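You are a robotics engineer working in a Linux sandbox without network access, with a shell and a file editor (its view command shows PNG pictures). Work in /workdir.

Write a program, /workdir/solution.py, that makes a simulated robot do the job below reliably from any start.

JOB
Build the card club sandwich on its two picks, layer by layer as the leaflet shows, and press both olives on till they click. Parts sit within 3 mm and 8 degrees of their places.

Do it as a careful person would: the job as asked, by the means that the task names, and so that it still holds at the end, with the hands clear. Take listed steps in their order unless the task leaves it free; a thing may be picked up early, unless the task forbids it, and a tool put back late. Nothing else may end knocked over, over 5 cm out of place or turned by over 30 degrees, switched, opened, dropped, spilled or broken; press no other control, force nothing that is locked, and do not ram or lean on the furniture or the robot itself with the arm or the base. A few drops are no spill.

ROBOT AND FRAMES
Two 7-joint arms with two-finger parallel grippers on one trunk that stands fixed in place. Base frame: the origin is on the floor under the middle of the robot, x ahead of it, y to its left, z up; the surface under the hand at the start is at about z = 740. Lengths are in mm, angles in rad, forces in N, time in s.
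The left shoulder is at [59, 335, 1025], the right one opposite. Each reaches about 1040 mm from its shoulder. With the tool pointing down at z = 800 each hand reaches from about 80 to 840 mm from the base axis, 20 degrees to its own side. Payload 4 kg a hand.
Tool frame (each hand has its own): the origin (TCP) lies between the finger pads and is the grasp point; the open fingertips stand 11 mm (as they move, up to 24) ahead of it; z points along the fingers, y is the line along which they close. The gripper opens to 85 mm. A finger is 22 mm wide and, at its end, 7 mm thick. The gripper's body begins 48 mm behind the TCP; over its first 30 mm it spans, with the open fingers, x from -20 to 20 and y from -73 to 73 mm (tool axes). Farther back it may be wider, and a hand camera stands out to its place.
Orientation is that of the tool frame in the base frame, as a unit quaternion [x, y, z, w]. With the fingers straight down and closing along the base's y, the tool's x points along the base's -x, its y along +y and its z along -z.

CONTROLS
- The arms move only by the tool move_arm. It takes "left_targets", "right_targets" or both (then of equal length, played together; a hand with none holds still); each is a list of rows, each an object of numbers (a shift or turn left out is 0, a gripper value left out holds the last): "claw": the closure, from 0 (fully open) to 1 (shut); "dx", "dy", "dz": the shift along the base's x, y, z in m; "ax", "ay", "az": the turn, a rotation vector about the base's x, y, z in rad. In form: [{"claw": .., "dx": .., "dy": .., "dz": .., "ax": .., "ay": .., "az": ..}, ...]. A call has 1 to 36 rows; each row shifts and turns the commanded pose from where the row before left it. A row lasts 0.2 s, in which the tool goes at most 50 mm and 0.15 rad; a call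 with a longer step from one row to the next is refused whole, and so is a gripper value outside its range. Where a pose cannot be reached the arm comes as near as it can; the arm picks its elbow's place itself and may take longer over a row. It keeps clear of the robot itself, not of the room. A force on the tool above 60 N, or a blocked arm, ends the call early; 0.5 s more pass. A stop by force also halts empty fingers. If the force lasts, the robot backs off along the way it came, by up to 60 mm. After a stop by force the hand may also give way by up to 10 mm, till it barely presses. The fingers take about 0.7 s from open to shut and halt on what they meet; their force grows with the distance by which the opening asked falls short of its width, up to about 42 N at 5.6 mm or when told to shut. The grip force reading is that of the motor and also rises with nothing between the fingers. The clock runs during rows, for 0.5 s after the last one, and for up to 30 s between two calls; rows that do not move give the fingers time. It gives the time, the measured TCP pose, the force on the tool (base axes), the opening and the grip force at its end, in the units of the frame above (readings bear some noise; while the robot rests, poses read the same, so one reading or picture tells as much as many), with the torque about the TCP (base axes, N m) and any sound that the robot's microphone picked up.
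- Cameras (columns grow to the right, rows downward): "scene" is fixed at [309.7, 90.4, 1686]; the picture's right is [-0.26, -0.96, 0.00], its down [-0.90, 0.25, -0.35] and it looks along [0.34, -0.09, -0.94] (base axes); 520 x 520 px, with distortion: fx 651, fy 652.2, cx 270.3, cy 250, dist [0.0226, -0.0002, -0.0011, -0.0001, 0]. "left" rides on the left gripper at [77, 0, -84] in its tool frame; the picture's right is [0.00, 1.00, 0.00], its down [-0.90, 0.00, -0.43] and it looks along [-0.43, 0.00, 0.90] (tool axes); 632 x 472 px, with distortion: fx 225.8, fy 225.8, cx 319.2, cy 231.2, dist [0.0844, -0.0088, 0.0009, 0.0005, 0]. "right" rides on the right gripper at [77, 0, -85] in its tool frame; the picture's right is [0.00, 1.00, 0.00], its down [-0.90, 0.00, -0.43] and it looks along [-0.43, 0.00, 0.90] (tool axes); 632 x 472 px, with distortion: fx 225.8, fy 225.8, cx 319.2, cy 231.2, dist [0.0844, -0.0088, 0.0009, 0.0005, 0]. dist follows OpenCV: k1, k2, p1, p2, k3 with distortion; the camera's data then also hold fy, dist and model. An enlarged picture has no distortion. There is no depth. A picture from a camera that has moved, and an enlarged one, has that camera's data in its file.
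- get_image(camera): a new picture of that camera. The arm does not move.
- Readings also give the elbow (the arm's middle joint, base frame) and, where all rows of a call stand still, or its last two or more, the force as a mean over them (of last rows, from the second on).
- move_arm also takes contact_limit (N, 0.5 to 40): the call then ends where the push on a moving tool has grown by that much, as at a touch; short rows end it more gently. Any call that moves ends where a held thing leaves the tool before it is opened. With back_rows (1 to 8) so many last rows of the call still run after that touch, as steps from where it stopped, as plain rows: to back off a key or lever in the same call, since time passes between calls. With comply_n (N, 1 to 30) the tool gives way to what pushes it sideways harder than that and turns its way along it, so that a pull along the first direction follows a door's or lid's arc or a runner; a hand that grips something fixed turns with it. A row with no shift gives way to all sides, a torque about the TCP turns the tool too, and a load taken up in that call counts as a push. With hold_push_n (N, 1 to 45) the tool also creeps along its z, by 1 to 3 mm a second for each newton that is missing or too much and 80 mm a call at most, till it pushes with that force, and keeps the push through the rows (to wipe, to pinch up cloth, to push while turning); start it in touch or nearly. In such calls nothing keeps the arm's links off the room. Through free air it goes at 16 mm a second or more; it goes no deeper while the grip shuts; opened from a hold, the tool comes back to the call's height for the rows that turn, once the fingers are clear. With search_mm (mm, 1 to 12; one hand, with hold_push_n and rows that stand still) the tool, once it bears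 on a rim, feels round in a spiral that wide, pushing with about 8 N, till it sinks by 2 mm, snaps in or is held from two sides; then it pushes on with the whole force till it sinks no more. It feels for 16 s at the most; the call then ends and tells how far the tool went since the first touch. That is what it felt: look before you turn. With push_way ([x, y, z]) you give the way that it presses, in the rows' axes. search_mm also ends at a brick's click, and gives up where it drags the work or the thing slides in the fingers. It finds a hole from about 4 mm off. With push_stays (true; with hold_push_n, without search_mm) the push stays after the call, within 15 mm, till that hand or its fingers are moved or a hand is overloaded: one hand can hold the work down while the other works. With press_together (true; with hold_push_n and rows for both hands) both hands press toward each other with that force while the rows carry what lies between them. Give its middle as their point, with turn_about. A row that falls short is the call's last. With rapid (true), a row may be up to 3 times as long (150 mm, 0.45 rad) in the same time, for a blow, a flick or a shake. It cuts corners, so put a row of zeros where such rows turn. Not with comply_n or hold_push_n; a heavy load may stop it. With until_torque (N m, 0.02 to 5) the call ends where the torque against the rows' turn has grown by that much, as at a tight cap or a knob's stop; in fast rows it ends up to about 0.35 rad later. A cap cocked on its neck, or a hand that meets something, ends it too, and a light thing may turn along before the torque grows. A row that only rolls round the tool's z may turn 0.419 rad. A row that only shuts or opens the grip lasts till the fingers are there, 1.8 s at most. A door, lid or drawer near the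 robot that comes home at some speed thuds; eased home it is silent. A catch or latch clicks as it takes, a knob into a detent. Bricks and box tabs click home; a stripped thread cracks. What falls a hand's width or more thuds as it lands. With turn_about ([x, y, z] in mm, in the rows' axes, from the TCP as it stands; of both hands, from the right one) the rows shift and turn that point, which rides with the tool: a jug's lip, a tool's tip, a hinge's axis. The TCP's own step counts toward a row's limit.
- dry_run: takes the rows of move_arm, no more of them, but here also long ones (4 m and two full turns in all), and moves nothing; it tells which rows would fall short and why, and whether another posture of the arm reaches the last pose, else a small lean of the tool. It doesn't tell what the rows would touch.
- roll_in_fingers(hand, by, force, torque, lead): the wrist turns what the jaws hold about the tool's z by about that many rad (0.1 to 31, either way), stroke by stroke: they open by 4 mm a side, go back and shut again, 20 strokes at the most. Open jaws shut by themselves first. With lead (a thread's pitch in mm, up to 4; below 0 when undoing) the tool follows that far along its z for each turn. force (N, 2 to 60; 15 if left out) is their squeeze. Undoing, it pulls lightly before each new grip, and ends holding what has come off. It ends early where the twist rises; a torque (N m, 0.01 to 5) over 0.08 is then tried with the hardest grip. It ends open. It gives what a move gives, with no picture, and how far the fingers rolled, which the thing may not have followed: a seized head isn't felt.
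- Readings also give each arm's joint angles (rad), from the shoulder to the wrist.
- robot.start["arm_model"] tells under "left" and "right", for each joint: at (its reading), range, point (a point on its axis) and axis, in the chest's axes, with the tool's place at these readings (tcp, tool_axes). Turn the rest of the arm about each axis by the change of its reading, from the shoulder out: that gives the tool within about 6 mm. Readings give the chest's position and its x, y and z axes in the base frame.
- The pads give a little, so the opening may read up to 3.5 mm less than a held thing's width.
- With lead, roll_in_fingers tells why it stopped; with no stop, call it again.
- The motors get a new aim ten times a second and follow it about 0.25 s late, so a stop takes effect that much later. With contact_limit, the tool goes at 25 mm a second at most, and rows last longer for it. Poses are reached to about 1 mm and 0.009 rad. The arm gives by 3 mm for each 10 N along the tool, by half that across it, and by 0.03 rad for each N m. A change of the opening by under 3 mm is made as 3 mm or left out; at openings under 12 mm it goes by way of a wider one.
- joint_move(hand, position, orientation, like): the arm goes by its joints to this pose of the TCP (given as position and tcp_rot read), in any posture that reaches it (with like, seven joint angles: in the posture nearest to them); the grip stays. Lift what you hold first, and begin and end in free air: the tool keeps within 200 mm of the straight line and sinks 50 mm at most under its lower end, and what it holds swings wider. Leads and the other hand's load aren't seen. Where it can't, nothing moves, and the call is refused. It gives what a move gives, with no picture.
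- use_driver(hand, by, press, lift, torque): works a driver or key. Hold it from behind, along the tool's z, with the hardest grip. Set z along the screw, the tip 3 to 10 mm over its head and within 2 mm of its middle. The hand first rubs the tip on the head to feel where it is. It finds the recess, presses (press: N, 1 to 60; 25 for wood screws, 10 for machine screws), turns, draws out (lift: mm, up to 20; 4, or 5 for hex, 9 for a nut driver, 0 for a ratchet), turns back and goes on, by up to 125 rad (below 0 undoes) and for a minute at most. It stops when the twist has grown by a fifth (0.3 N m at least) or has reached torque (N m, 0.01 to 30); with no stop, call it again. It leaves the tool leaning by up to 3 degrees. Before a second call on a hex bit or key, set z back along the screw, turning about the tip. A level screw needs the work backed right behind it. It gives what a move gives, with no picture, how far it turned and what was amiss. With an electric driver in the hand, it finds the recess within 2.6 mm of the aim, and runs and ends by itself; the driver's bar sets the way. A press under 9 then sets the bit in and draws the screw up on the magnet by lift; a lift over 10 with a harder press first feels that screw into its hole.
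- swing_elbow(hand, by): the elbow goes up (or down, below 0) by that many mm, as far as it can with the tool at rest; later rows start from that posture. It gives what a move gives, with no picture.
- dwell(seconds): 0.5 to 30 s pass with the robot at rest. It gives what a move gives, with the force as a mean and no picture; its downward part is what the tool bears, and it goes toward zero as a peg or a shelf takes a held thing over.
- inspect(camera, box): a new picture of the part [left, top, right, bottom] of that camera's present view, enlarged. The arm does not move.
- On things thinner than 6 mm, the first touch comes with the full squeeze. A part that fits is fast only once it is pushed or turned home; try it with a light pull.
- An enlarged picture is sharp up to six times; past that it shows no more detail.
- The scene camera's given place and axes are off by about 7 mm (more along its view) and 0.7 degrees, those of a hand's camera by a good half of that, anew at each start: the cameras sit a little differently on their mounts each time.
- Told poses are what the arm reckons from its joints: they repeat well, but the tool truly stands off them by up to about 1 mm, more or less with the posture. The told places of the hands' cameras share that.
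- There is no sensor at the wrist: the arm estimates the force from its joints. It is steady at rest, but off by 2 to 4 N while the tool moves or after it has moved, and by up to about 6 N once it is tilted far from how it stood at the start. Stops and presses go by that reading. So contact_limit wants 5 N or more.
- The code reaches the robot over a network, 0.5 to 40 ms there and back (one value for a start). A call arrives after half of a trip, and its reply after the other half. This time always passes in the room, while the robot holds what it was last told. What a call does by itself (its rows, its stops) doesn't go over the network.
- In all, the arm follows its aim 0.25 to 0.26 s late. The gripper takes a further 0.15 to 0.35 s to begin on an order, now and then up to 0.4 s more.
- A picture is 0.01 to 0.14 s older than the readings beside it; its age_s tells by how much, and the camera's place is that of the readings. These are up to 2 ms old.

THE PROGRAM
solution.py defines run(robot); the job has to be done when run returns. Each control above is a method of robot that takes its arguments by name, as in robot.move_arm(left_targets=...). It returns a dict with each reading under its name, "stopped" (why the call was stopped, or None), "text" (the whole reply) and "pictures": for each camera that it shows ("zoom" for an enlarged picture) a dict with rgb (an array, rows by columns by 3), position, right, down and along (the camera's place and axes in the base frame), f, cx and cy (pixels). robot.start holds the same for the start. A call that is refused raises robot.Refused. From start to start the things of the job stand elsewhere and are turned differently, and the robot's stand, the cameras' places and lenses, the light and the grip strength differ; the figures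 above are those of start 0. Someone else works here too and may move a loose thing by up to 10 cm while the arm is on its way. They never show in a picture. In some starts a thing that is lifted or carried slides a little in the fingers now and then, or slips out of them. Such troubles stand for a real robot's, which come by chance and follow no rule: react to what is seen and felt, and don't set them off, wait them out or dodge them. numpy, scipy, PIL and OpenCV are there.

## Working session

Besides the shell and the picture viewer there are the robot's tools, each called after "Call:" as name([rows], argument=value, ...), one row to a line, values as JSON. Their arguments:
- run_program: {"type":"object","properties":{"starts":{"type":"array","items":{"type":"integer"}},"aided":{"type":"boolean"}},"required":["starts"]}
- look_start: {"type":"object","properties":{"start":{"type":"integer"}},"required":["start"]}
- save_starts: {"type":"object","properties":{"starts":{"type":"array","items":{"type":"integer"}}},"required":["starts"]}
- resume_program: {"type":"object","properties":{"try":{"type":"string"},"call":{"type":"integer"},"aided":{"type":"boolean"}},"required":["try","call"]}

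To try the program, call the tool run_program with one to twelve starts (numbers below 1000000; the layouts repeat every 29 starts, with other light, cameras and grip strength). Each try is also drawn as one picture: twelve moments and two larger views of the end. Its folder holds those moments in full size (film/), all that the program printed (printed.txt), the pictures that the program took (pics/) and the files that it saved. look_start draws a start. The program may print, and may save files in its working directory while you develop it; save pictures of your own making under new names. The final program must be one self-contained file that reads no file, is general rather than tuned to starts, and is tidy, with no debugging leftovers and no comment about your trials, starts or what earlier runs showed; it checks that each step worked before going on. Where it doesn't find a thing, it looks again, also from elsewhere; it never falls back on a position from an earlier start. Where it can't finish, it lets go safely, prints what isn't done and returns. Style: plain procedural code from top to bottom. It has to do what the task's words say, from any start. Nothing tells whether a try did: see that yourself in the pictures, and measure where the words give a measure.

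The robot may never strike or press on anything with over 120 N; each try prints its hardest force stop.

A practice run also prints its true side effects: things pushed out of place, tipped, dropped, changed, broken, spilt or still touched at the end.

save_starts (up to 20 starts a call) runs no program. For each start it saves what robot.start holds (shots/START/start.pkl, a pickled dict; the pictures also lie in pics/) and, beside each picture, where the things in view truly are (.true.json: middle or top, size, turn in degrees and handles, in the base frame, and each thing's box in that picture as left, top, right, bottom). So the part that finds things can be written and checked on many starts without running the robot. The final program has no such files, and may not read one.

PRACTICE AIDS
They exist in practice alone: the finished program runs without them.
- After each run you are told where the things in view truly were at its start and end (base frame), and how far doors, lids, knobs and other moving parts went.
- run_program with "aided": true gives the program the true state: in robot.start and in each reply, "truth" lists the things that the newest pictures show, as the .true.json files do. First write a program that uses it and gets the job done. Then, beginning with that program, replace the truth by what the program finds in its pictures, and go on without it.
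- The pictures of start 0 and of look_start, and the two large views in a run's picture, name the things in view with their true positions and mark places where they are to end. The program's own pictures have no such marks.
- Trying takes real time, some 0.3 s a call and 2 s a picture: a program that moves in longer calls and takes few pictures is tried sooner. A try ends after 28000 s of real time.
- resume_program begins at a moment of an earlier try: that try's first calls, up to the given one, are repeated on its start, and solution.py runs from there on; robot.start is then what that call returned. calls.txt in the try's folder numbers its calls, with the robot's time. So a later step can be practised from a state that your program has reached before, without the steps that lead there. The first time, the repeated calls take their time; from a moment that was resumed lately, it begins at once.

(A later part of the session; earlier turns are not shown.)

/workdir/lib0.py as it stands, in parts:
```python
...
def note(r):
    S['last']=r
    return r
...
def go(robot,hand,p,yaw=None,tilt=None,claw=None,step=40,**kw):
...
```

View /workdir/v/b.png

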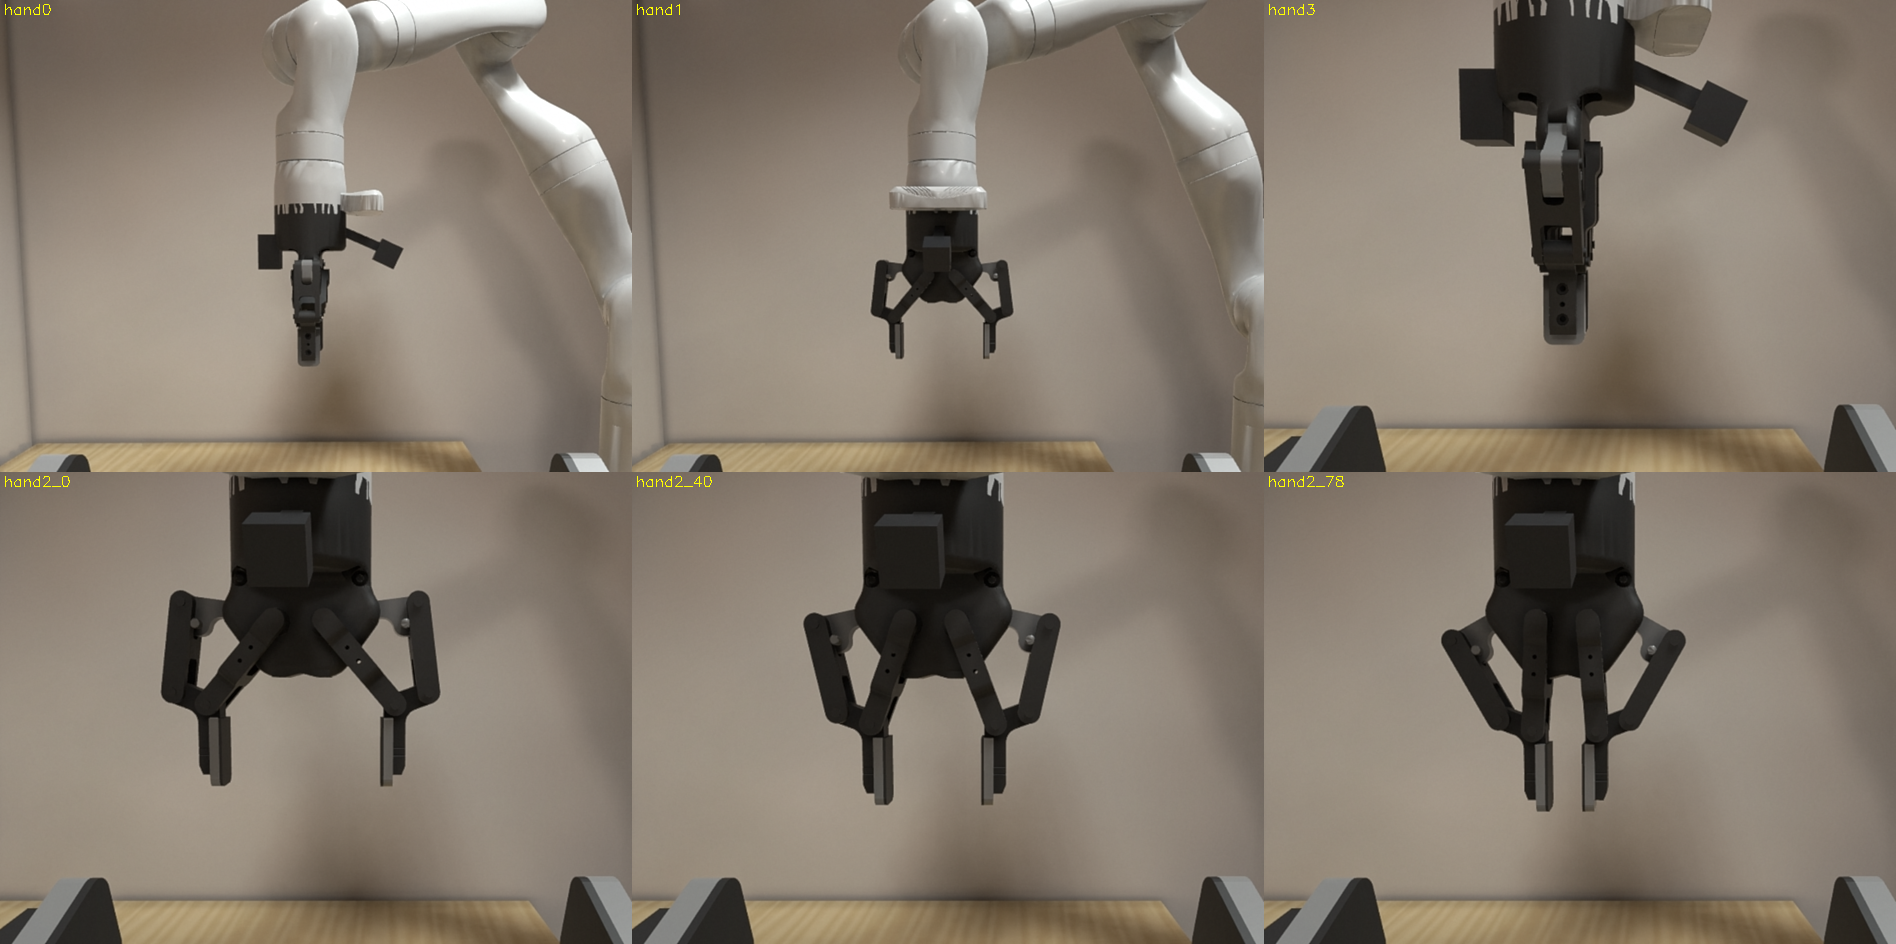

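View /workdir/v/a.png

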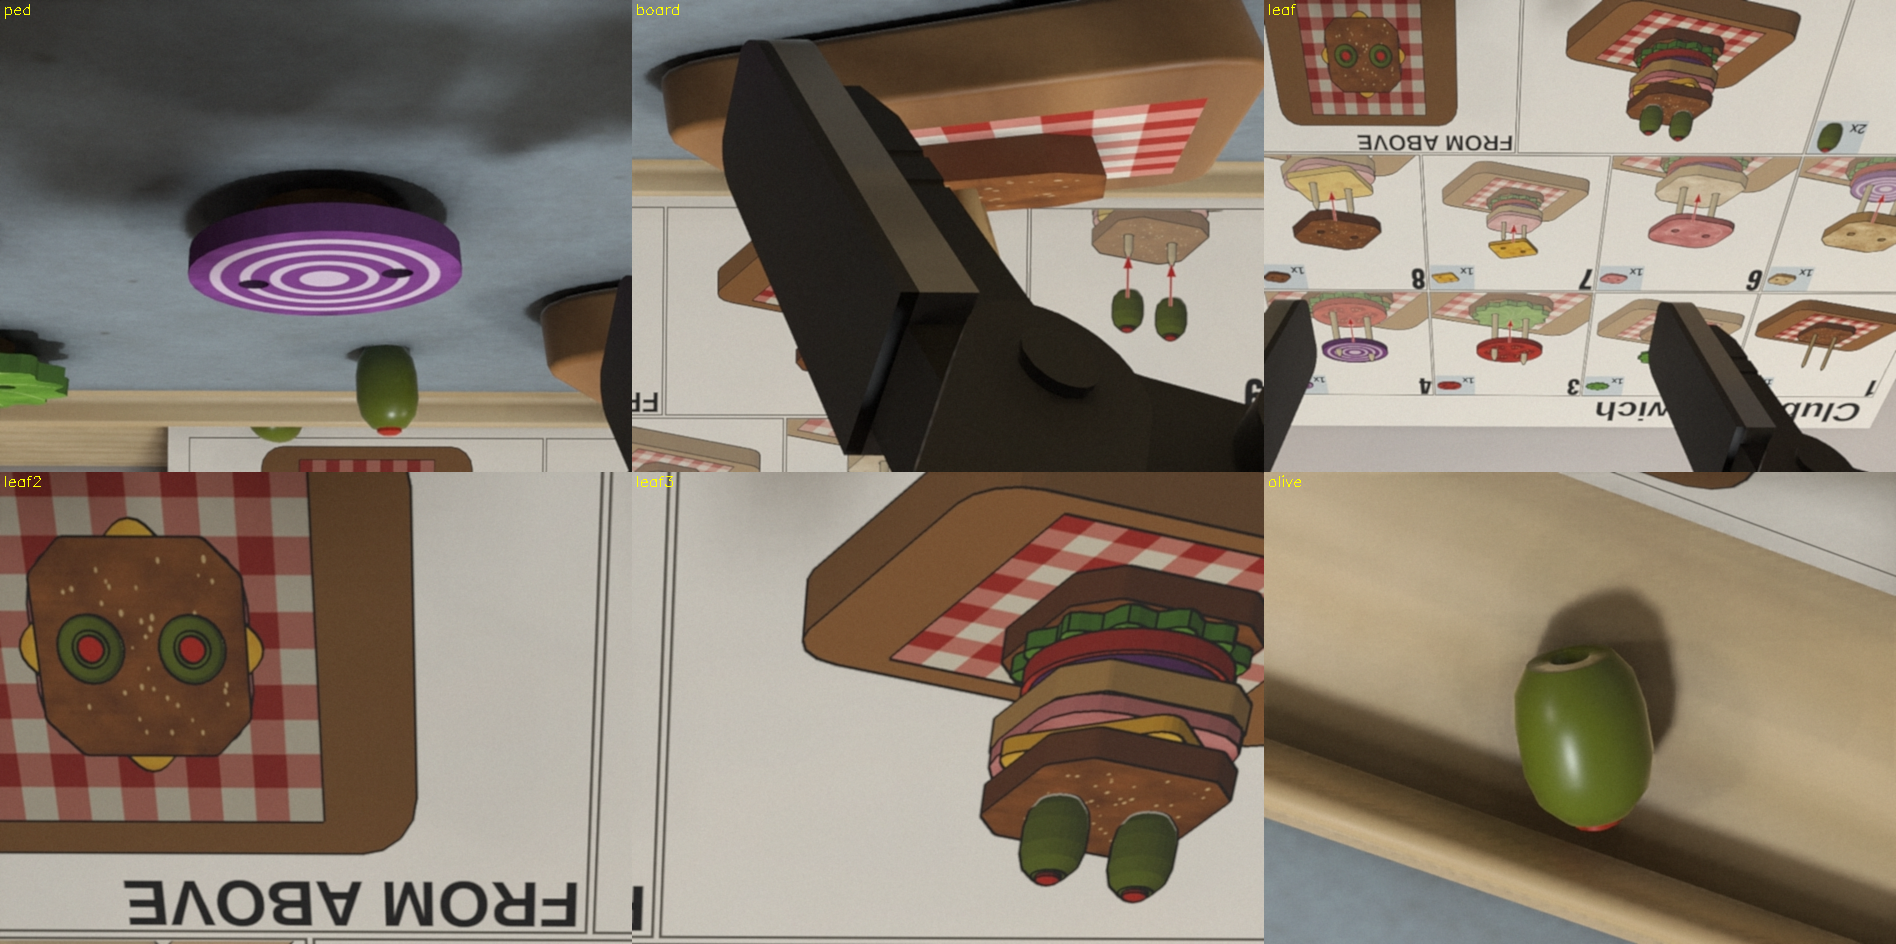

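```bash
cd /workdir; cat > m1.py <<'E'
import pickle,numpy as np
from scipy.spatial.transform import Rotation as Rot
def tool(name,pts,axis,val=0):
    r=pickle.load(open(f'runs/005_start0/{name}.pkl','rb'));pic=r['pictures']['zoom']
    R=Rot.from_quat(r['right_tcp_rot']);p=np.array(r['right_position'])
    o=R.inv().apply(pic['position']-p)
    for u,v in pts:
        d=R.inv().apply(pic['along']+pic['right']*(u-pic['cx'])/pic['f']+pic['down']*(v-pic['cy'])/pic['f'])
        print(name,(u,v),np.round(o+d*(val-o[axis])/d[axis],1),r['right_finger_gap'])
tool('hand3',[(1459-1264,69),(1461-1264,139),(1514-1264,146),(1747-1264,101),(1722-1264,146),(1685-1264,127),(1709-1264,80),(1633-1264,108),(1712-1264,10),(1700-1264,53),(1546-1264,343),(1584-1264,343)],1)
tool('hand0',[(383,195),(383,208),(275,180),(343,180),(265,45),(357,45)],1)
tool('hand1',[(890-632,198),(987-632,198)],0,65)
tool('hand2_0',[(300,677-472),(162,692-472),(440,692-472),(170,598-472),(228,786-472),(211,786-472),(381,786-472),(392,786-472),(404,772-472),(406,712-472),(231,520-472),(371,520-472)],0,0)
tool('hand2_0',[(242,520-472),(311,520-472)],0,100)
tool('hand2_40',[(982-632,804-472),(993-632,804-472),(1005-632,790-472),(1060-632,622-472),(1037-632,725-472)],0,8)
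tool('hand2_78',[(1583-1264,811-472),(1594-1264,811-472),(1607-1264,797-472),(1686-1264,640-472),(1634-1264,728-472)],0,8)
E
python3 m1.py
cat lib0.py > solution.py; cat >> solution.py <<'E'
def run(robot):
    note(robot.start)
    go(robot,'right',[650,-200,860],-160,0)
    def mv(rows,**kw):
        r=note(robot.move_arm(right_targets=rows,**kw))
        print(r['t'],rows[0],len(rows),r['right_position'],r['right_tcp_rot'],r['right_ft_force'],r['right_joint angles'])
    for i in range(3): mv([{'dx':0}])
    for i in range(8): mv([{'dx':0.0002}])
    for i in range(8): mv([{'dx':-0.0002}])
    for i in range(8): mv([{'dy':0.0003}])
    for i in range(8): mv([{'dy':-0.0003}])
    for i in range(6): mv([{'dz':-0.002}])
    for i in range(6): mv([{'dz':0.002}])
    for i in range(3):
        mv([{'dx':0.02}]);mv([{'dx':0}]);mv([{'dx':-0.02}]);mv([{'dx':0}])
E
```

```text
Traceback (most recent call last):
  File "/workdir/m1.py", line 10, in <module>
    tool('hand3',[(1459-1264,69),(1461-1264,139),(1514-1264,146),(1747-1264,101),(1722-1264,146),(1685-1264,127),(1709-1264,80),(1633-1264,108),(1712-1264,10),(1700-1264,53),(1546-1264,343),(1584-1264,343)],1)
    ~~~~^^^^^^^^^^^^^^^^^^^^^^^^^^^^^^^^^^^^^^^^^^^^^^^^^^^^^^^^^^^^^^^^^^^^^^^^^^^^^^^^^^^^^^^^^^^^^^^^^^^^^^^^^^^^^^^^^^^^^^^^^^^^^^^^^^^^^^^^^^^^^^^^^^^^^^^^^^^^^^^^^^^^^^^^^^^^^^^^^^^^^^^^^^^^^^^^^^^^^^^^^
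  File "/workdir/m1.py", line 5, in tool
    R=Rot.from_quat(r['right_tcp_rot']);p=np.array(r['right_position'])
                    ~^^^^^^^^^^^^^^^^^
KeyError: 'right_tcp_rot'
```

Call:
run_program(starts=[0])

```text
start 0: the program ran to its end; ended at 47 s after 60 calls; force stops 0; side effects: none; picture: runs/006_start0/film.png
truly, at the start (base frame, mm): sandwich board with two picks middle [683.0, -49.0, 788.0], turned -147.0 degrees; card lettuce leaf middle [705.0, -290.0, 755.0], turned -82.0 degrees; card tomato round middle [600.0, 110.0, 756.0], turned -102.0 degrees; card onion round middle [600.0, -190.0, 755.0], turned -75.0 degrees; pale card toast middle [705.0, 210.0, 757.0], turned -96.0 degrees; thick card ham middle [600.0, -290.0, 755.0], turned -80.0 degrees; thick card cheese middle [705.0, 110.0, 755.0], turned -104.0 degrees; seeded card toast middle [600.0, 210.0, 757.0], turned -85.0 degrees; wooden olive middle [710.0, -165.0, 757.0], turned 90.0 degrees; wooden olive middle [803.0, -197.0, 749.0], turned -150.0 degrees; sandwich project tray middle [645.0, -40.0, 748.0], turned -90.0 degrees
truly, at the end (base frame, mm): sandwich board with two picks middle [683.0, -49.0, 788.0], turned -147.0 degrees; card lettuce leaf middle [705.0, -290.0, 755.0], turned -82.0 degrees; card tomato round middle [600.0, 110.0, 756.0], turned -102.0 degrees; card onion round middle [600.0, -190.0, 755.0], turned -75.0 degrees; pale card toast middle [705.0, 210.0, 757.0], turned -96.0 degrees; thick card ham middle [600.0, -290.0, 755.0], turned -80.0 degrees; thick card cheese middle [705.0, 110.0, 755.0], turned -104.0 degrees; seeded card toast middle [600.0, 210.0, 757.0], turned -85.0 degrees; wooden olive middle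 [710.0, -165.0, 757.0], turned 90.0 degrees; wooden olive middle [803.0, -197.0, 749.0], turned -150.0 degrees; sandwich project tray middle [645.0, -40.0, 748.0], turned -90.0 degrees; club sandwich leaflet middle [932.0, -31.0, 873.0], turned -90.0 degrees
} 1 [650.2, -200.0, 850.8] [0.985, 0.173, -0.002, 0.001] [-1.2, 2.0, -0.4] [0.182, 0.874, -0.072, 1.143, 0.063, 1.131, 0.094]
35.5 {'dz': 0.002} 1 [650.0, -199.9, 852.8] [0.985, 0.173, -0.002, 0.001] [-1.1, 2.1, -0.2] [0.182, 0.873, -0.072, 1.141, 0.063, 1.136, 0.094]
36.3 {'dz': 0.002} 1 [649.9, -199.9, 854.5] [0.985, 0.173, -0.002, 0.001] [-1.1, 2.0, 0.2] [0.182, 0.869, -0.072, 1.14, 0.063, 1.14, 0.094]
37.0 {'dz': 0.002} 1 [649.9, -199.7, 856.3] [0.985, 0.173, -0.002, 0.001] [-0.5, 1.4, -0.8] [0.182, 0.867, -0.072, 1.138, 0.063, 1.143, 0.094]
37.7 {'dz': 0.002} 1 [650.0, -200.0, 858.6] [0.985, 0.173, -0.002, 0.001] [-1.3, 1.1, -1.6] [0.182, 0.866, -0.072, 1.134, 0.063, 1.148, 0.094]
38.4 {'dz': 0.002} 1 [649.9, -199.9, 860.8] [0.985, 0.173, -0.002, 0.001] [-1.0, 1.3, -1.3] [0.182, 0.864, -0.072, 1.131, 0.063, 1.154, 0.094]
39.1 {'dx': 0.02} 1 [669.1, -200.5, 859.9] [0.985, 0.174, -0.003, 0.001] [-1.0, 1.6, -0.3] [0.178, 0.913, -0.07, 1.031, 0.061, 1.208, 0.105]
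39.8 {'dx': 0} 1 [669.6, -200.3, 860.3] [0.985, 0.174, -0.002, 0.001] [-1.2, 2.1, -0.5] [0.178, 0.911, -0.07, 1.03, 0.061, 1.206, 0.105]
40.5 {'dx': -0.02} 1 [649.9, -200.0, 860.8] [0.985, 0.174, -0.002, 0.001] [0.0, 1.4, 0.7] [0.182, 0.862, -0.072, 1.134, 0.063, 1.15, 0.094]
41.2 {'dx': 0} 1 [649.9, -200.0, 860.9] [0.985, 0.174, -0.002, 0.001] [0.5, 1.4, 0.7] [0.182, 0.862, -0.072, 1.133, 0.063, 1.154, 0.094]
41.9 {'dx': 0.02} 1 [669.5, -200.3, 860.4] [0.985, 0.174, -0.003, 0.001] [-3.0, 0.7, 0.1] [0.178, 0.913, -0.07, 1.028, 0.061, 1.21, 0.105]
42.6 {'dx': 0} 1 [669.4, -200.0, 860.7] [0.985, 0.174, -0.002, 0.001] [-2.4, 0.1, 0.2] [0.18, 0.911, -0.07, 1.031, 0.061, 1.208, 0.105]
43.3 {'dx': -0.02} 1 [649.5, -199.9, 860.9] [0.985, 0.174, -0.001, 0.001] [-1.4, 0.6, -0.5] [0.183, 0.86, -0.072, 1.136, 0.063, 1.15, 0.093]
44.0 {'dx': 0} 1 [649.5, -200.0, 860.8] [0.985, 0.174, -0.002, 0.001] [-1.4, 0.8, -0.4] [0.183, 0.862, -0.072, 1.134, 0.063, 1.152, 0.094]
44.7 {'dx': 0.02} 1 [669.2, -200.4, 860.5] [0.985, 0.174, -0.003, 0.001] [-2.4, 1.7, 0.5] [0.178, 0.911, -0.07, 1.03, 0.061, 1.21, 0.105]
45.5 {'dx': 0} 1 [669.2, -200.2, 860.9] [0.985, 0.173, -0.003, 0.001] [-3.0, 1.6, 0.1] [0.18, 0.909, -0.07, 1.033, 0.061, 1.206, 0.105]
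46.2 {'dx': -0.02} 1 [649.5, -199.6, 860.8] [0.985, 0.173, -0.002, 0.001] [-0.3, 0.6, 0.2] [0.183, 0.86, -0.072, 1.136, 0.063, 1.15, 0.094]
46.9 {'dx': 0} 1 [649.7, -199.8, 860.5] [0.985, 0.173, -0.003, 0.001] [0.6, 1.7, -0.5] [0.183, 0.862, -0.072, 1.133, 0.061, 1.152, 0.094]
```

```bash
cd /workdir; cut -c1-110 runs/006_start0/printed.txt | head -42
python3 - <<'E'
import re
s=open('m1.py').read()
s=s.replace("R=Rot.from_quat(r['right_tcp_rot']);p=np.array(r['right_position'])","R=Rot.from_euler('z',0 if name in('hand0','hand3') else -90,degrees=True)*Rot.from_quat([0,1,0,0]);p=np.array([480,-200,1000])").replace(",r['right_finger_gap']","")
open('m1.py','w').write(s)
E
python3 m1.py
```

```text
right -> [ 650 -200  860] -160 0 at [649.9, -199.9, 860.4] [0.183, 0.864, -0.072, 1.131, 0.061, 1.154, 0.093] 
5.8 {'dx': 0} 1 [649.8, -200.0, 860.8] [0.985, 0.173, -0.002, 0.001] [-1.1, 2.1, 0.8] [0.182, 0.862, -0.072, 1
6.5 {'dx': 0} 1 [649.8, -200.0, 860.8] [0.985, 0.173, -0.002, 0.001] [-1.1, 2.1, 0.8] [0.182, 0.862, -0.072, 1
7.3 {'dx': 0} 1 [649.8, -200.0, 860.7] [0.985, 0.173, -0.002, 0.001] [-1.1, 2.1, 0.8] [0.182, 0.862, -0.072, 1
8.0 {'dx': 0.0002} 1 [649.8, -200.0, 860.7] [0.985, 0.173, -0.002, 0.001] [-1.1, 2.1, 0.7] [0.182, 0.862, -0.0
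8.7 {'dx': 0.0002} 1 [649.8, -200.0, 860.8] [0.985, 0.173, -0.002, 0.001] [-1.1, 2.1, 0.8] [0.182, 0.862, -0.0
9.4 {'dx': 0.0002} 1 [649.8, -200.0, 860.8] [0.985, 0.173, -0.002, 0.001] [-1.1, 2.1, 0.8] [0.182, 0.862, -0.0
10.1 {'dx': 0.0002} 1 [650.8, -200.2, 860.7] [0.985, 0.173, -0.002, 0.001] [-0.7, 3.0, -0.9] [0.182, 0.866, -0
10.8 {'dx': 0.0002} 1 [650.8, -200.2, 860.7] [0.985, 0.173, -0.002, 0.001] [-0.7, 3.0, -1.0] [0.182, 0.866, -0
11.5 {'dx': 0.0002} 1 [650.8, -200.1, 860.8] [0.985, 0.173, -0.002, 0.001] [-0.7, 3.0, -1.0] [0.182, 0.866, -0
12.2 {'dx': 0.0002} 1 [650.8, -200.1, 860.8] [0.985, 0.173, -0.002, 0.001] [-0.7, 3.0, -1.0] [0.182, 0.866, -0
12.9 {'dx': 0.0002} 1 [650.8, -200.1, 860.8] [0.985, 0.173, -0.002, 0.001] [-0.7, 3.0, -1.0] [0.182, 0.866, -0
13.6 {'dx': -0.0002} 1 [650.8, -200.2, 860.8] [0.985, 0.173, -0.002, 0.001] [-0.8, 3.0, -1.0] [0.182, 0.866, -
14.3 {'dx': -0.0002} 1 [650.8, -200.2, 860.8] [0.985, 0.173, -0.002, 0.001] [-0.8, 3.0, -1.0] [0.182, 0.866, -
15.0 {'dx': -0.0002} 1 [650.8, -200.1, 860.8] [0.985, 0.173, -0.002, 0.001] [-0.7, 2.9, -1.0] [0.182, 0.866, -
15.8 {'dx': -0.0002} 1 [650.8, -200.1, 860.8] [0.985, 0.173, -0.002, 0.001] [-0.7, 3.0, -1.0] [0.182, 0.866, -
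16.4 {'dx': -0.0002} 1 [650.8, -200.1, 860.8] [0.985, 0.173, -0.002, 0.001] [-0.7, 3.0, -1.0] [0.182, 0.866, -
17.2 {'dx': -0.0002} 1 [650.0, -199.9, 861.1] [0.985, 0.173, -0.002, 0.001] [-0.5, 1.9, -2.8] [0.182, 0.862, -
17.9 {'dx': -0.0002} 1 [650.0, -200.0, 861.2] [0.985, 0.173, -0.002, 0.001] [-0.5, 1.9, -2.9] [0.182, 0.862, -
18.6 {'dx': -0.0002} 1 [649.9, -200.0, 861.1] [0.985, 0.173, -0.002, 0.001] [-0.5, 1.8, -2.9] [0.182, 0.862, -
19.3 {'dy': 0.0003} 1 [649.9, -200.0, 861.1] [0.985, 0.173, -0.002, 0.001] [-0.6, 1.9, -2.9] [0.182, 0.862, -0
20.0 {'dy': 0.0003} 1 [650.1, -198.8, 860.9] [0.985, 0.173, -0.002, 0.001] [0.0, 0.7, -1.4] [0.183, 0.864, -0.
20.7 {'dy': 0.0003} 1 [650.1, -199.0, 860.8] [0.985, 0.173, -0.002, 0.001] [0.0, 0.6, -1.3] [0.183, 0.864, -0.
21.4 {'dy': 0.0003} 1 [650.1, -199.0, 860.9] [0.985, 0.173, -0.002, 0.001] [0.0, 0.7, -1.4] [0.183, 0.864, -0.
22.1 {'dy': 0.0003} 1 [650.1, -199.0, 860.9] [0.985, 0.173, -0.002, 0.001] [0.0, 0.6, -1.4] [0.183, 0.864, -0.
22.8 {'dy': 0.0003} 1 [649.6, -197.6, 860.9] [0.985, 0.173, -0.002, 0.001] [-0.7, 0.9, -1.2] [0.187, 0.862, -0
23.5 {'dy': 0.0003} 1 [649.6, -197.8, 861.0] [0.985, 0.173, -0.002, 0.001] [-0.7, 0.9, -1.2] [0.185, 0.862, -0
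24.2 {'dy': 0.0003} 1 [649.6, -197.8, 860.9] [0.985, 0.173, -0.002, 0.001] [-0.7, 0.9, -1.1] [0.185, 0.862, -0
24.9 {'dy': -0.0003} 1 [649.6, -197.8, 860.9] [0.985, 0.173, -0.002, 0.001] [-0.6, 0.9, -1.2] [0.185, 0.862, -
25.6 {'dy': -0.0003} 1 [649.6, -197.8, 860.9] [0.985, 0.173, -0.002, 0.001] [-0.6, 0.9, -1.2] [0.185, 0.862, -
26.4 {'dy': -0.0003} 1 [649.6, -197.8, 860.9] [0.985, 0.173, -0.002, 0.001] [-0.6, 0.9, -1.2] [0.185, 0.862, -
27.1 {'dy': -0.0003} 1 [650.2, -199.2, 860.9] [0.985, 0.173, -0.002, 0.001] [-2.0, 1.3, -1.1] [0.183, 0.864, -
27.8 {'dy': -0.0003} 1 [650.1, -199.0, 860.8] [0.985, 0.173, -0.002, 0.001] [-2.1, 1.3, -1.1] [0.183, 0.864, -
28.5 {'dy': -0.0003} 1 [650.1, -199.0, 860.9] [0.985, 0.173, -0.002, 0.001] [-2.1, 1.3, -1.1] [0.183, 0.864, -
29.2 {'dy': -0.0003} 1 [650.1, -199.0, 860.9] [0.985, 0.173, -0.002, 0.001] [-2.1, 1.3, -1.1] [0.183, 0.864, -
29.9 {'dy': -0.0003} 1 [650.0, -200.1, 861.1] [0.985, 0.173, -0.002, 0.001] [-1.1, 0.7, -1.5] [0.182, 0.862, -
30.6 {'dz': -0.002} 1 [649.9, -200.0, 858.9] [0.985, 0.173, -0.002, 0.001] [-1.4, 1.8, 0.2] [0.182, 0.866, -0.
31.3 {'dz': -0.002} 1 [649.5, -200.2, 856.6] [0.985, 0.173, -0.002, 0.001] [-1.8, 0.1, -0.2] [0.182, 0.867, -0
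32.0 {'dz': -0.002} 1 [649.8, -200.2, 854.0] [0.985, 0.173, -0.002, 0.001] [-1.3, 1.7, 0.4] [0.182, 0.871, -0.
32.7 {'dz': -0.002} 1 [650.1, -199.9, 852.7] [0.985, 0.173, -0.002, 0.001] [-0.6, 1.3, 0.0] [0.182, 0.871, -0.
33.4 {'dz': -0.002} 1 [649.8, -200.2, 850.9] [0.985, 0.173, -0.002, 0.001] [-0.1, 1.3, 1.0] [0.182, 0.874, -0.
34.1 {'dz': -0.002} 1 [649.8, -200.1, 848.5] [0.985, 0.173, -0.002, 0.001] [-0.3, 1.4, 0.8] [0.182, 0.876, -0.
hand3 (195, 69) [ -64.9    0.  -121.3]
hand3 (197, 139) [-64.8   0.  -83.4]
hand3 (250, 146) [-35.4   0.  -79.6]
hand3 (483, 101) [  93.5    0.  -104.1]
hand3 (458, 146) [ 80.1   0.  -79.7]
hand3 (421, 127) [ 59.4   0.  -90. ]
hand3 (445, 80) [  72.4    0.  -115.4]
hand3 (369, 108) [  30.7    0.  -100.3]
hand3 (448, 10) [  73.5    0.  -152.5]
hand3 (436, 53) [  67.3    0.  -129.8]
hand3 (282, 343) [-19.    0.   31.6]
hand3 (320, 343) [ 2.8  0.  31.5]
hand0 (383, 195) [  69.5    0.  -159.5]
hand0 (383, 208) [  69.6    0.  -146.1]
hand0 (275, 180) [ -43.5    0.  -175.1]
hand0 (343, 180) [  27.6    0.  -175. ]
hand0 (265, 45) [ -51.9    0.  -310.6]
hand0 (357, 45) [  42.2    0.  -310.6]
hand1 (258, 198) [  65.    52.3 -150.2]
hand1 (355, 198) [  65.   -39.1 -150.2]
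hand2_0 (300, 205) [  0.    7.9 -47.1]
hand2_0 (162, 220) [  0.   85.7 -38.6]
hand2_0 (440, 220) [  0.  -70.6 -38.8]
hand2_0 (170, 126) [  0.   79.6 -90.5]
hand2_0 (228, 314) [ 0.  49.6 14.8]
hand2_0 (211, 314) [ 0.  59.3 14.8]
hand2_0 (381, 314) [  0.  -37.7  14.7]
hand2_0 (392, 314) [  0.  -43.9  14.7]
hand2_0 (404, 300) [  0.  -50.7   6.6]
hand2_0 (406, 240) [  0.  -51.6 -27.5]
hand2_0 (231, 48) [   0.    44.9 -132.5]
hand2_0 (371, 48) [   0.   -31.7 -132.4]
hand2_0 (242, 48) [ 100.    18.  -105.5]
hand2_0 (311, 48) [ 100.    -8.5 -105.5]
hand2_40 (350, 332) [  8.  -20.3  23.5]
hand2_40 (361, 332) [  8.  -26.4  23.5]
hand2_40 (373, 318) [  8.  -33.1  15.6]
hand2_40 (428, 150) [  8.  -62.7 -76.6]
hand2_40 (405, 253) [  8.  -50.7 -20.7]
hand2_78 (319, 339) [ 8.  -3.  27.5]
hand2_78 (330, 339) [ 8.  -9.1 27.5]
hand2_78 (343, 325) [  8.  -16.4  19.6]
hand2_78 (422, 168) [  8.  -59.6 -67. ]
hand2_78 (370, 256) [  8.  -31.4 -19. ]
```

```bash
cd /workdir; mkdir -p src; cat > src/a_motion.py <<'E'
import numpy as np
import cv2
from scipy.optimize import least_squares
from scipy.spatial.transform import Rotation as Rot

UP = np.array([0.0, 0.0, 1.0])
TABLE = 740.0
SAFE_Z = TABLE + 112.0
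SIDE = {'left': 1.0, 'right': -1.0}
WRIST = 309.5
REACH = 722.0
W = {}


def unit(v):
    return np.asarray(v, float) / np.linalg.norm(v)


def heading(deg):
    return np.array([np.cos(np.radians(deg)), np.sin(np.radians(deg)), 0.0])


def bearing(v):
    return np.degrees(np.arctan2(v[1], v[0]))


def spin(deg):
    return Rot.from_rotvec(UP * np.radians(deg)).as_matrix()


def turn(rotvec):
    return cv2.Rodrigues(np.asarray(rotvec, float))[0]


def orient(yaw, tilt=0.0):
    """Tool axes: at yaw 0 the camera faces ahead; a positive tilt lowers the camera."""
    return spin(yaw) @ turn([0, np.pi - np.radians(tilt), 0])


def shoulder(hand):
    return np.array([59.0, 335.0 * SIDE[hand], 1025.0])


def tool(hand):
    r = W['reading']
    return np.array(r[hand + '_position'], float), Rot.from_quat(r[hand + '_tcp_rot']).as_matrix()


def gap(hand):
    return W['reading'][hand + '_finger_gap']


def tip_z(opening):
    """How far the fingertips stand ahead of the TCP."""
    return 24.0 - 0.93 * (57.15 - np.sqrt(57.15 ** 2 - (opening / 2 - 5.0) ** 2))


def hand_boxes(opening):
    g, t = opening / 2, tip_z(opening)
    boxes = [[-20, 20, -73, 73, -100, -48], [-40, 40, -40, 40, -150, -95], [-48, 48, -50, 50, -360, -140],
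             [38, 103, -16, 16, -122, -81], [-59, -25, -18, 18, -127, -81], [0, 82, -48, 48, -166, -131]]
    for s in (-1, 1):
        for w, y0, y1, z0, z1 in ((11, g, g + 7, t - 38, t), (11, g, g + 13.5, t - 40, t - 7),
                                  (20, max(g - 9, 0), g + 33, -50, t - 39)):
            boxes.append([-w, w, min(s * y0, s * y1), max(s * y0, s * y1), z0, z1])
    b = np.array(boxes, float)
    return (b[:, 0::2] + b[:, 1::2]) / 2, (b[:, 1::2] - b[:, 0::2]) / 2


def lowest(R, opening):
    mid, half = hand_boxes(opening)
    return np.min(mid @ R[2] - half @ np.abs(R[2]))


def wrist_yaw(hand, p, R):
    """The tool's yaw, unwrapped into the range that the last joint covers, and its offset from that range's middle."""
    out = bearing(p - WRIST * R[:, 2] - shoulder(hand))
    off = (bearing(R[:, 1]) - 90 - out) % 360 - 180
    return out + 180 * SIDE[hand] + off, off


def stretch(hand, p, R):
    return np.linalg.norm(p - WRIST * R[:, 2] - shoulder(hand))


def within_reach(hand, p, R):
    arm = p - WRIST * R[:, 2] - shoulder(hand)
    flat = np.hypot(arm[0], arm[1])
    over = flat - np.sqrt((REACH + 6) ** 2 - arm[2] ** 2)
    return p - max(over, 0) * np.array([arm[0], arm[1], 0]) / flat


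def path(hand, start, goal, step):
    (p0, R0), (p1, R1) = start, goal
    y0, y1 = W['yaw'][hand], wrist_yaw(hand, p1, R1)[0]
    y0 += (bearing(R0[:, 1]) - 90 - y0 + 180) % 360 - 180
    if abs((y1 - y0 + 180) % 360 - 180) < 20:
        y1 = y0 + (y1 - y0 + 180) % 360 - 180
    A = spin(-y0) @ R0
    w = Rot.from_matrix(spin(-y1) @ R1 @ A.T).as_rotvec()
    n = int(max(np.linalg.norm(p1 - p0) / step, np.hypot(y1 - y0, np.degrees(np.linalg.norm(w))) / 7.5)) + 1
    W['yaw'][hand] = y1
    return [(p0 + (p1 - p0) * s, spin(y0 + (y1 - y0) * s) @ turn(w * s) @ A) for s in np.arange(1, n + 1) / n]


def follow(robot, hand, poses, opening=None, **options):
    for _ in range(0, len(poses), 35):
        p, R = tool(hand)
        rows = []
        for q, Q in poses[:35]:
            d, w = (q - p) / 1000, Rot.from_matrix(Q @ R.T).as_rotvec()
            d, w = d * min(1, 0.0495 / (np.linalg.norm(d) + 1e-9)), w * min(1, 0.148 / (np.linalg.norm(w) + 1e-9))
            rows.append(dict(zip(('dx', 'dy', 'dz', 'ax', 'ay', 'az'), map(float, np.r_[d, w]))))
            p, R = p + d * 1000, turn(w) @ R
        poses = poses[35:]
        if opening is not None:
            rows[0]['claw'] = float(np.clip(1 - opening / 85, 0, 1))
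        W['reading'] = r = robot.move_arm(**{hand + '_targets': rows + [{'dx': 0.0}]}, **options)
        trace(hand, p, r)
        if r['stopped']:
            return False
    return True


def move(robot, hand, p, R=None, step=25.0, opening=None, **options):
    now = tool(hand)
    return follow(robot, hand, path(hand, now, (np.asarray(p, float), now[1] if R is None else R), step), opening, **options)


def travel(robot, hand, p, R, opening=None):
    """Up, across above everything on the tray, and down again."""
    p0, R0 = tool(hand)
    least = min(gap(hand), opening or 85)
    poses = [(p0, R0)]
    across = path(hand, poses[0], (p, R), 35.0)
    across = [(np.r_[q[:2], max(q[2], SAFE_Z - lowest(Q, least))], Q) for q, Q in poses + across]
    for q, Q in across + [(p, R)]:
        q, last = within_reach(hand, q, Q), poses[-1][0]
        n = int(np.linalg.norm(q - last) / 36) + 1
        poses += [(last + (q - last) * i / n, Q) for i in range(1, n + 1)]
    return follow(robot, hand, poses[1:], opening)


def camera_pose(pic):
    return np.array(pic['position'], float), Rot.from_matrix(np.column_stack([pic['right'], pic['down'], pic['along']])).as_matrix()


def begin(robot):
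    W.clear()
    W.update(reading=robot.start, yaw={}, mount={}, fix={}, lens={})
    for hand in SIDE:
        pic = robot.start['pictures'][hand]
        (p, R), (c, C) = tool(hand), camera_pose(pic)
        W['yaw'][hand] = (bearing(R[:, 1]) - 90 - 150 * SIDE[hand] + 180) % 360 - 180 + 150 * SIDE[hand]
        W['mount'][hand] = (R.T @ (c - p), R.T @ C)
        W['fix'][hand] = np.zeros(6)
        W['lens'][hand] = (pic['f'], pic['cx'], pic['cy'], pic['rgb'].shape[1], pic['rgb'].shape[0])


def picture(robot, hand, point, radius):
    """An enlarged picture of the ball of that radius round the point."""
    (p, R), (m, M) = tool(hand), W['mount'][hand]
    f, cx, cy, width, height = W['lens'][hand]
    x, y, z = M.T @ (R.T @ (point - p) - m) - W['fix'][hand][:3]
    h = np.clip(f * radius * (x * x + y * y + z * z) ** 0.5 / z ** 2, height / 12, height / 2)
    w = h * width / height
    u, v = np.clip(cx + f * x / z, w, width - w), np.clip(cy + f * y / z, h, height - h)
    pic = robot.inspect(camera=hand, box=[int(round(a)) for a in (u - w, v - h, u + w, v + h)])['pictures']['zoom']
    c, C = camera_pose(pic)
    view = dict(hand=hand, rgb=pic['rgb'], f=pic['f'], mid=np.array([pic['cx'], pic['cy']]), told=(c, C),
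                tool=(c - C @ M.T @ m, C @ M.T), gap=gap(hand))
    keep(view)
    return view
E
cat > src/z_dev.py <<'E'


def trace(hand, p, r):
    extra = [l for l in r['text'].split('\n') if not l.startswith(('left_', 'right_', 'chest', 't:')) and 'joints allow' not in l]
    print('  t=%.1f' % r['t'], hand[0], np.round(p, 1), 'err', np.round(np.array(r[hand + '_position']) - p, 1), 'F', r[hand + '_ft_force'], 'gap', r[hand + '_finger_gap'], r[hand + '_finger_force'],
          'j', np.round(r[hand + '_joint angles'], 1).tolist(), r['stopped'] or '', ' | '.join(extra))


def keep(view):
    import pickle, sys
    W['n'] = W.get('n', 0) + 1
    name = 'v%03d_%s' % (W['n'], W.get('tag') or sys._getframe(2).f_code.co_name)
    view['name'] = name
    pickle.dump(dict(view, fix=W['fix'][view['hand']].copy()), open(name + '.pkl', 'wb'))
E
cat > src/t_gather.py <<'E'


def run(robot):
    begin(robot)
    T = {t['name']: t for t in robot.start['truth']}
    olives = [t for t in robot.start['truth'] if 'olive' in t['name']]
    import pickle
    pickle.dump(robot.start['truth'], open('truth.pkl', 'wb'))
    B = np.array(T['sandwich board with two picks']['centre']); B[2] = 757
    for hand in SIDE:
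        travel(robot, hand, np.array([400, 470 * SIDE[hand], 1000.]), orient(180, 0))
    for hand in SIDE:
        W['tag'] = 'survey'
        y = {'left': 130, 'right': -220}[hand]
        travel(robot, hand, np.array([570, y, 1020.]), orient(180, -25))
        picture(robot, hand, np.array([680, y, 750.]), 190)
        picture(robot, hand, np.array([680, y, 750.]), 1000)
        W['tag'] = 'cal'
        out = bearing(B - shoulder(hand))
        for lean, way, yaw in ((25, 0, 90), (25, 0, 180), (25, 0, 270), (50, 0, 180), (15, 0, 180)):
            R = turn(-heading(out + way + 90) * np.radians(lean)) @ orient(out + yaw * SIDE[hand])
            travel(robot, hand, B - R[:, 2] * (135 + lean), R)
            picture(robot, hand, B, 75)
        for k, t in list(T.items()) + [('olive', o) for o in olives]:
            if ('card' in k or k == 'olive') and (t['centre'][1] > B[1]) == (hand == 'left'):
                c = np.array(t['centre'], float)
                W['tag'] = k.replace(' ', '_')
                R = orient(bearing(c - shoulder(hand)) + 180, -20)
                travel(robot, hand, c + [0, 0, 65], R)
                picture(robot, hand, c, 45)
        travel(robot, hand, np.array([400, 470 * SIDE[hand], 1000.]), orient(180, 0))
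E
cat src/a_motion.py src/t_gather.py src/z_dev.py > solution.py
```

```text
(no output)
```

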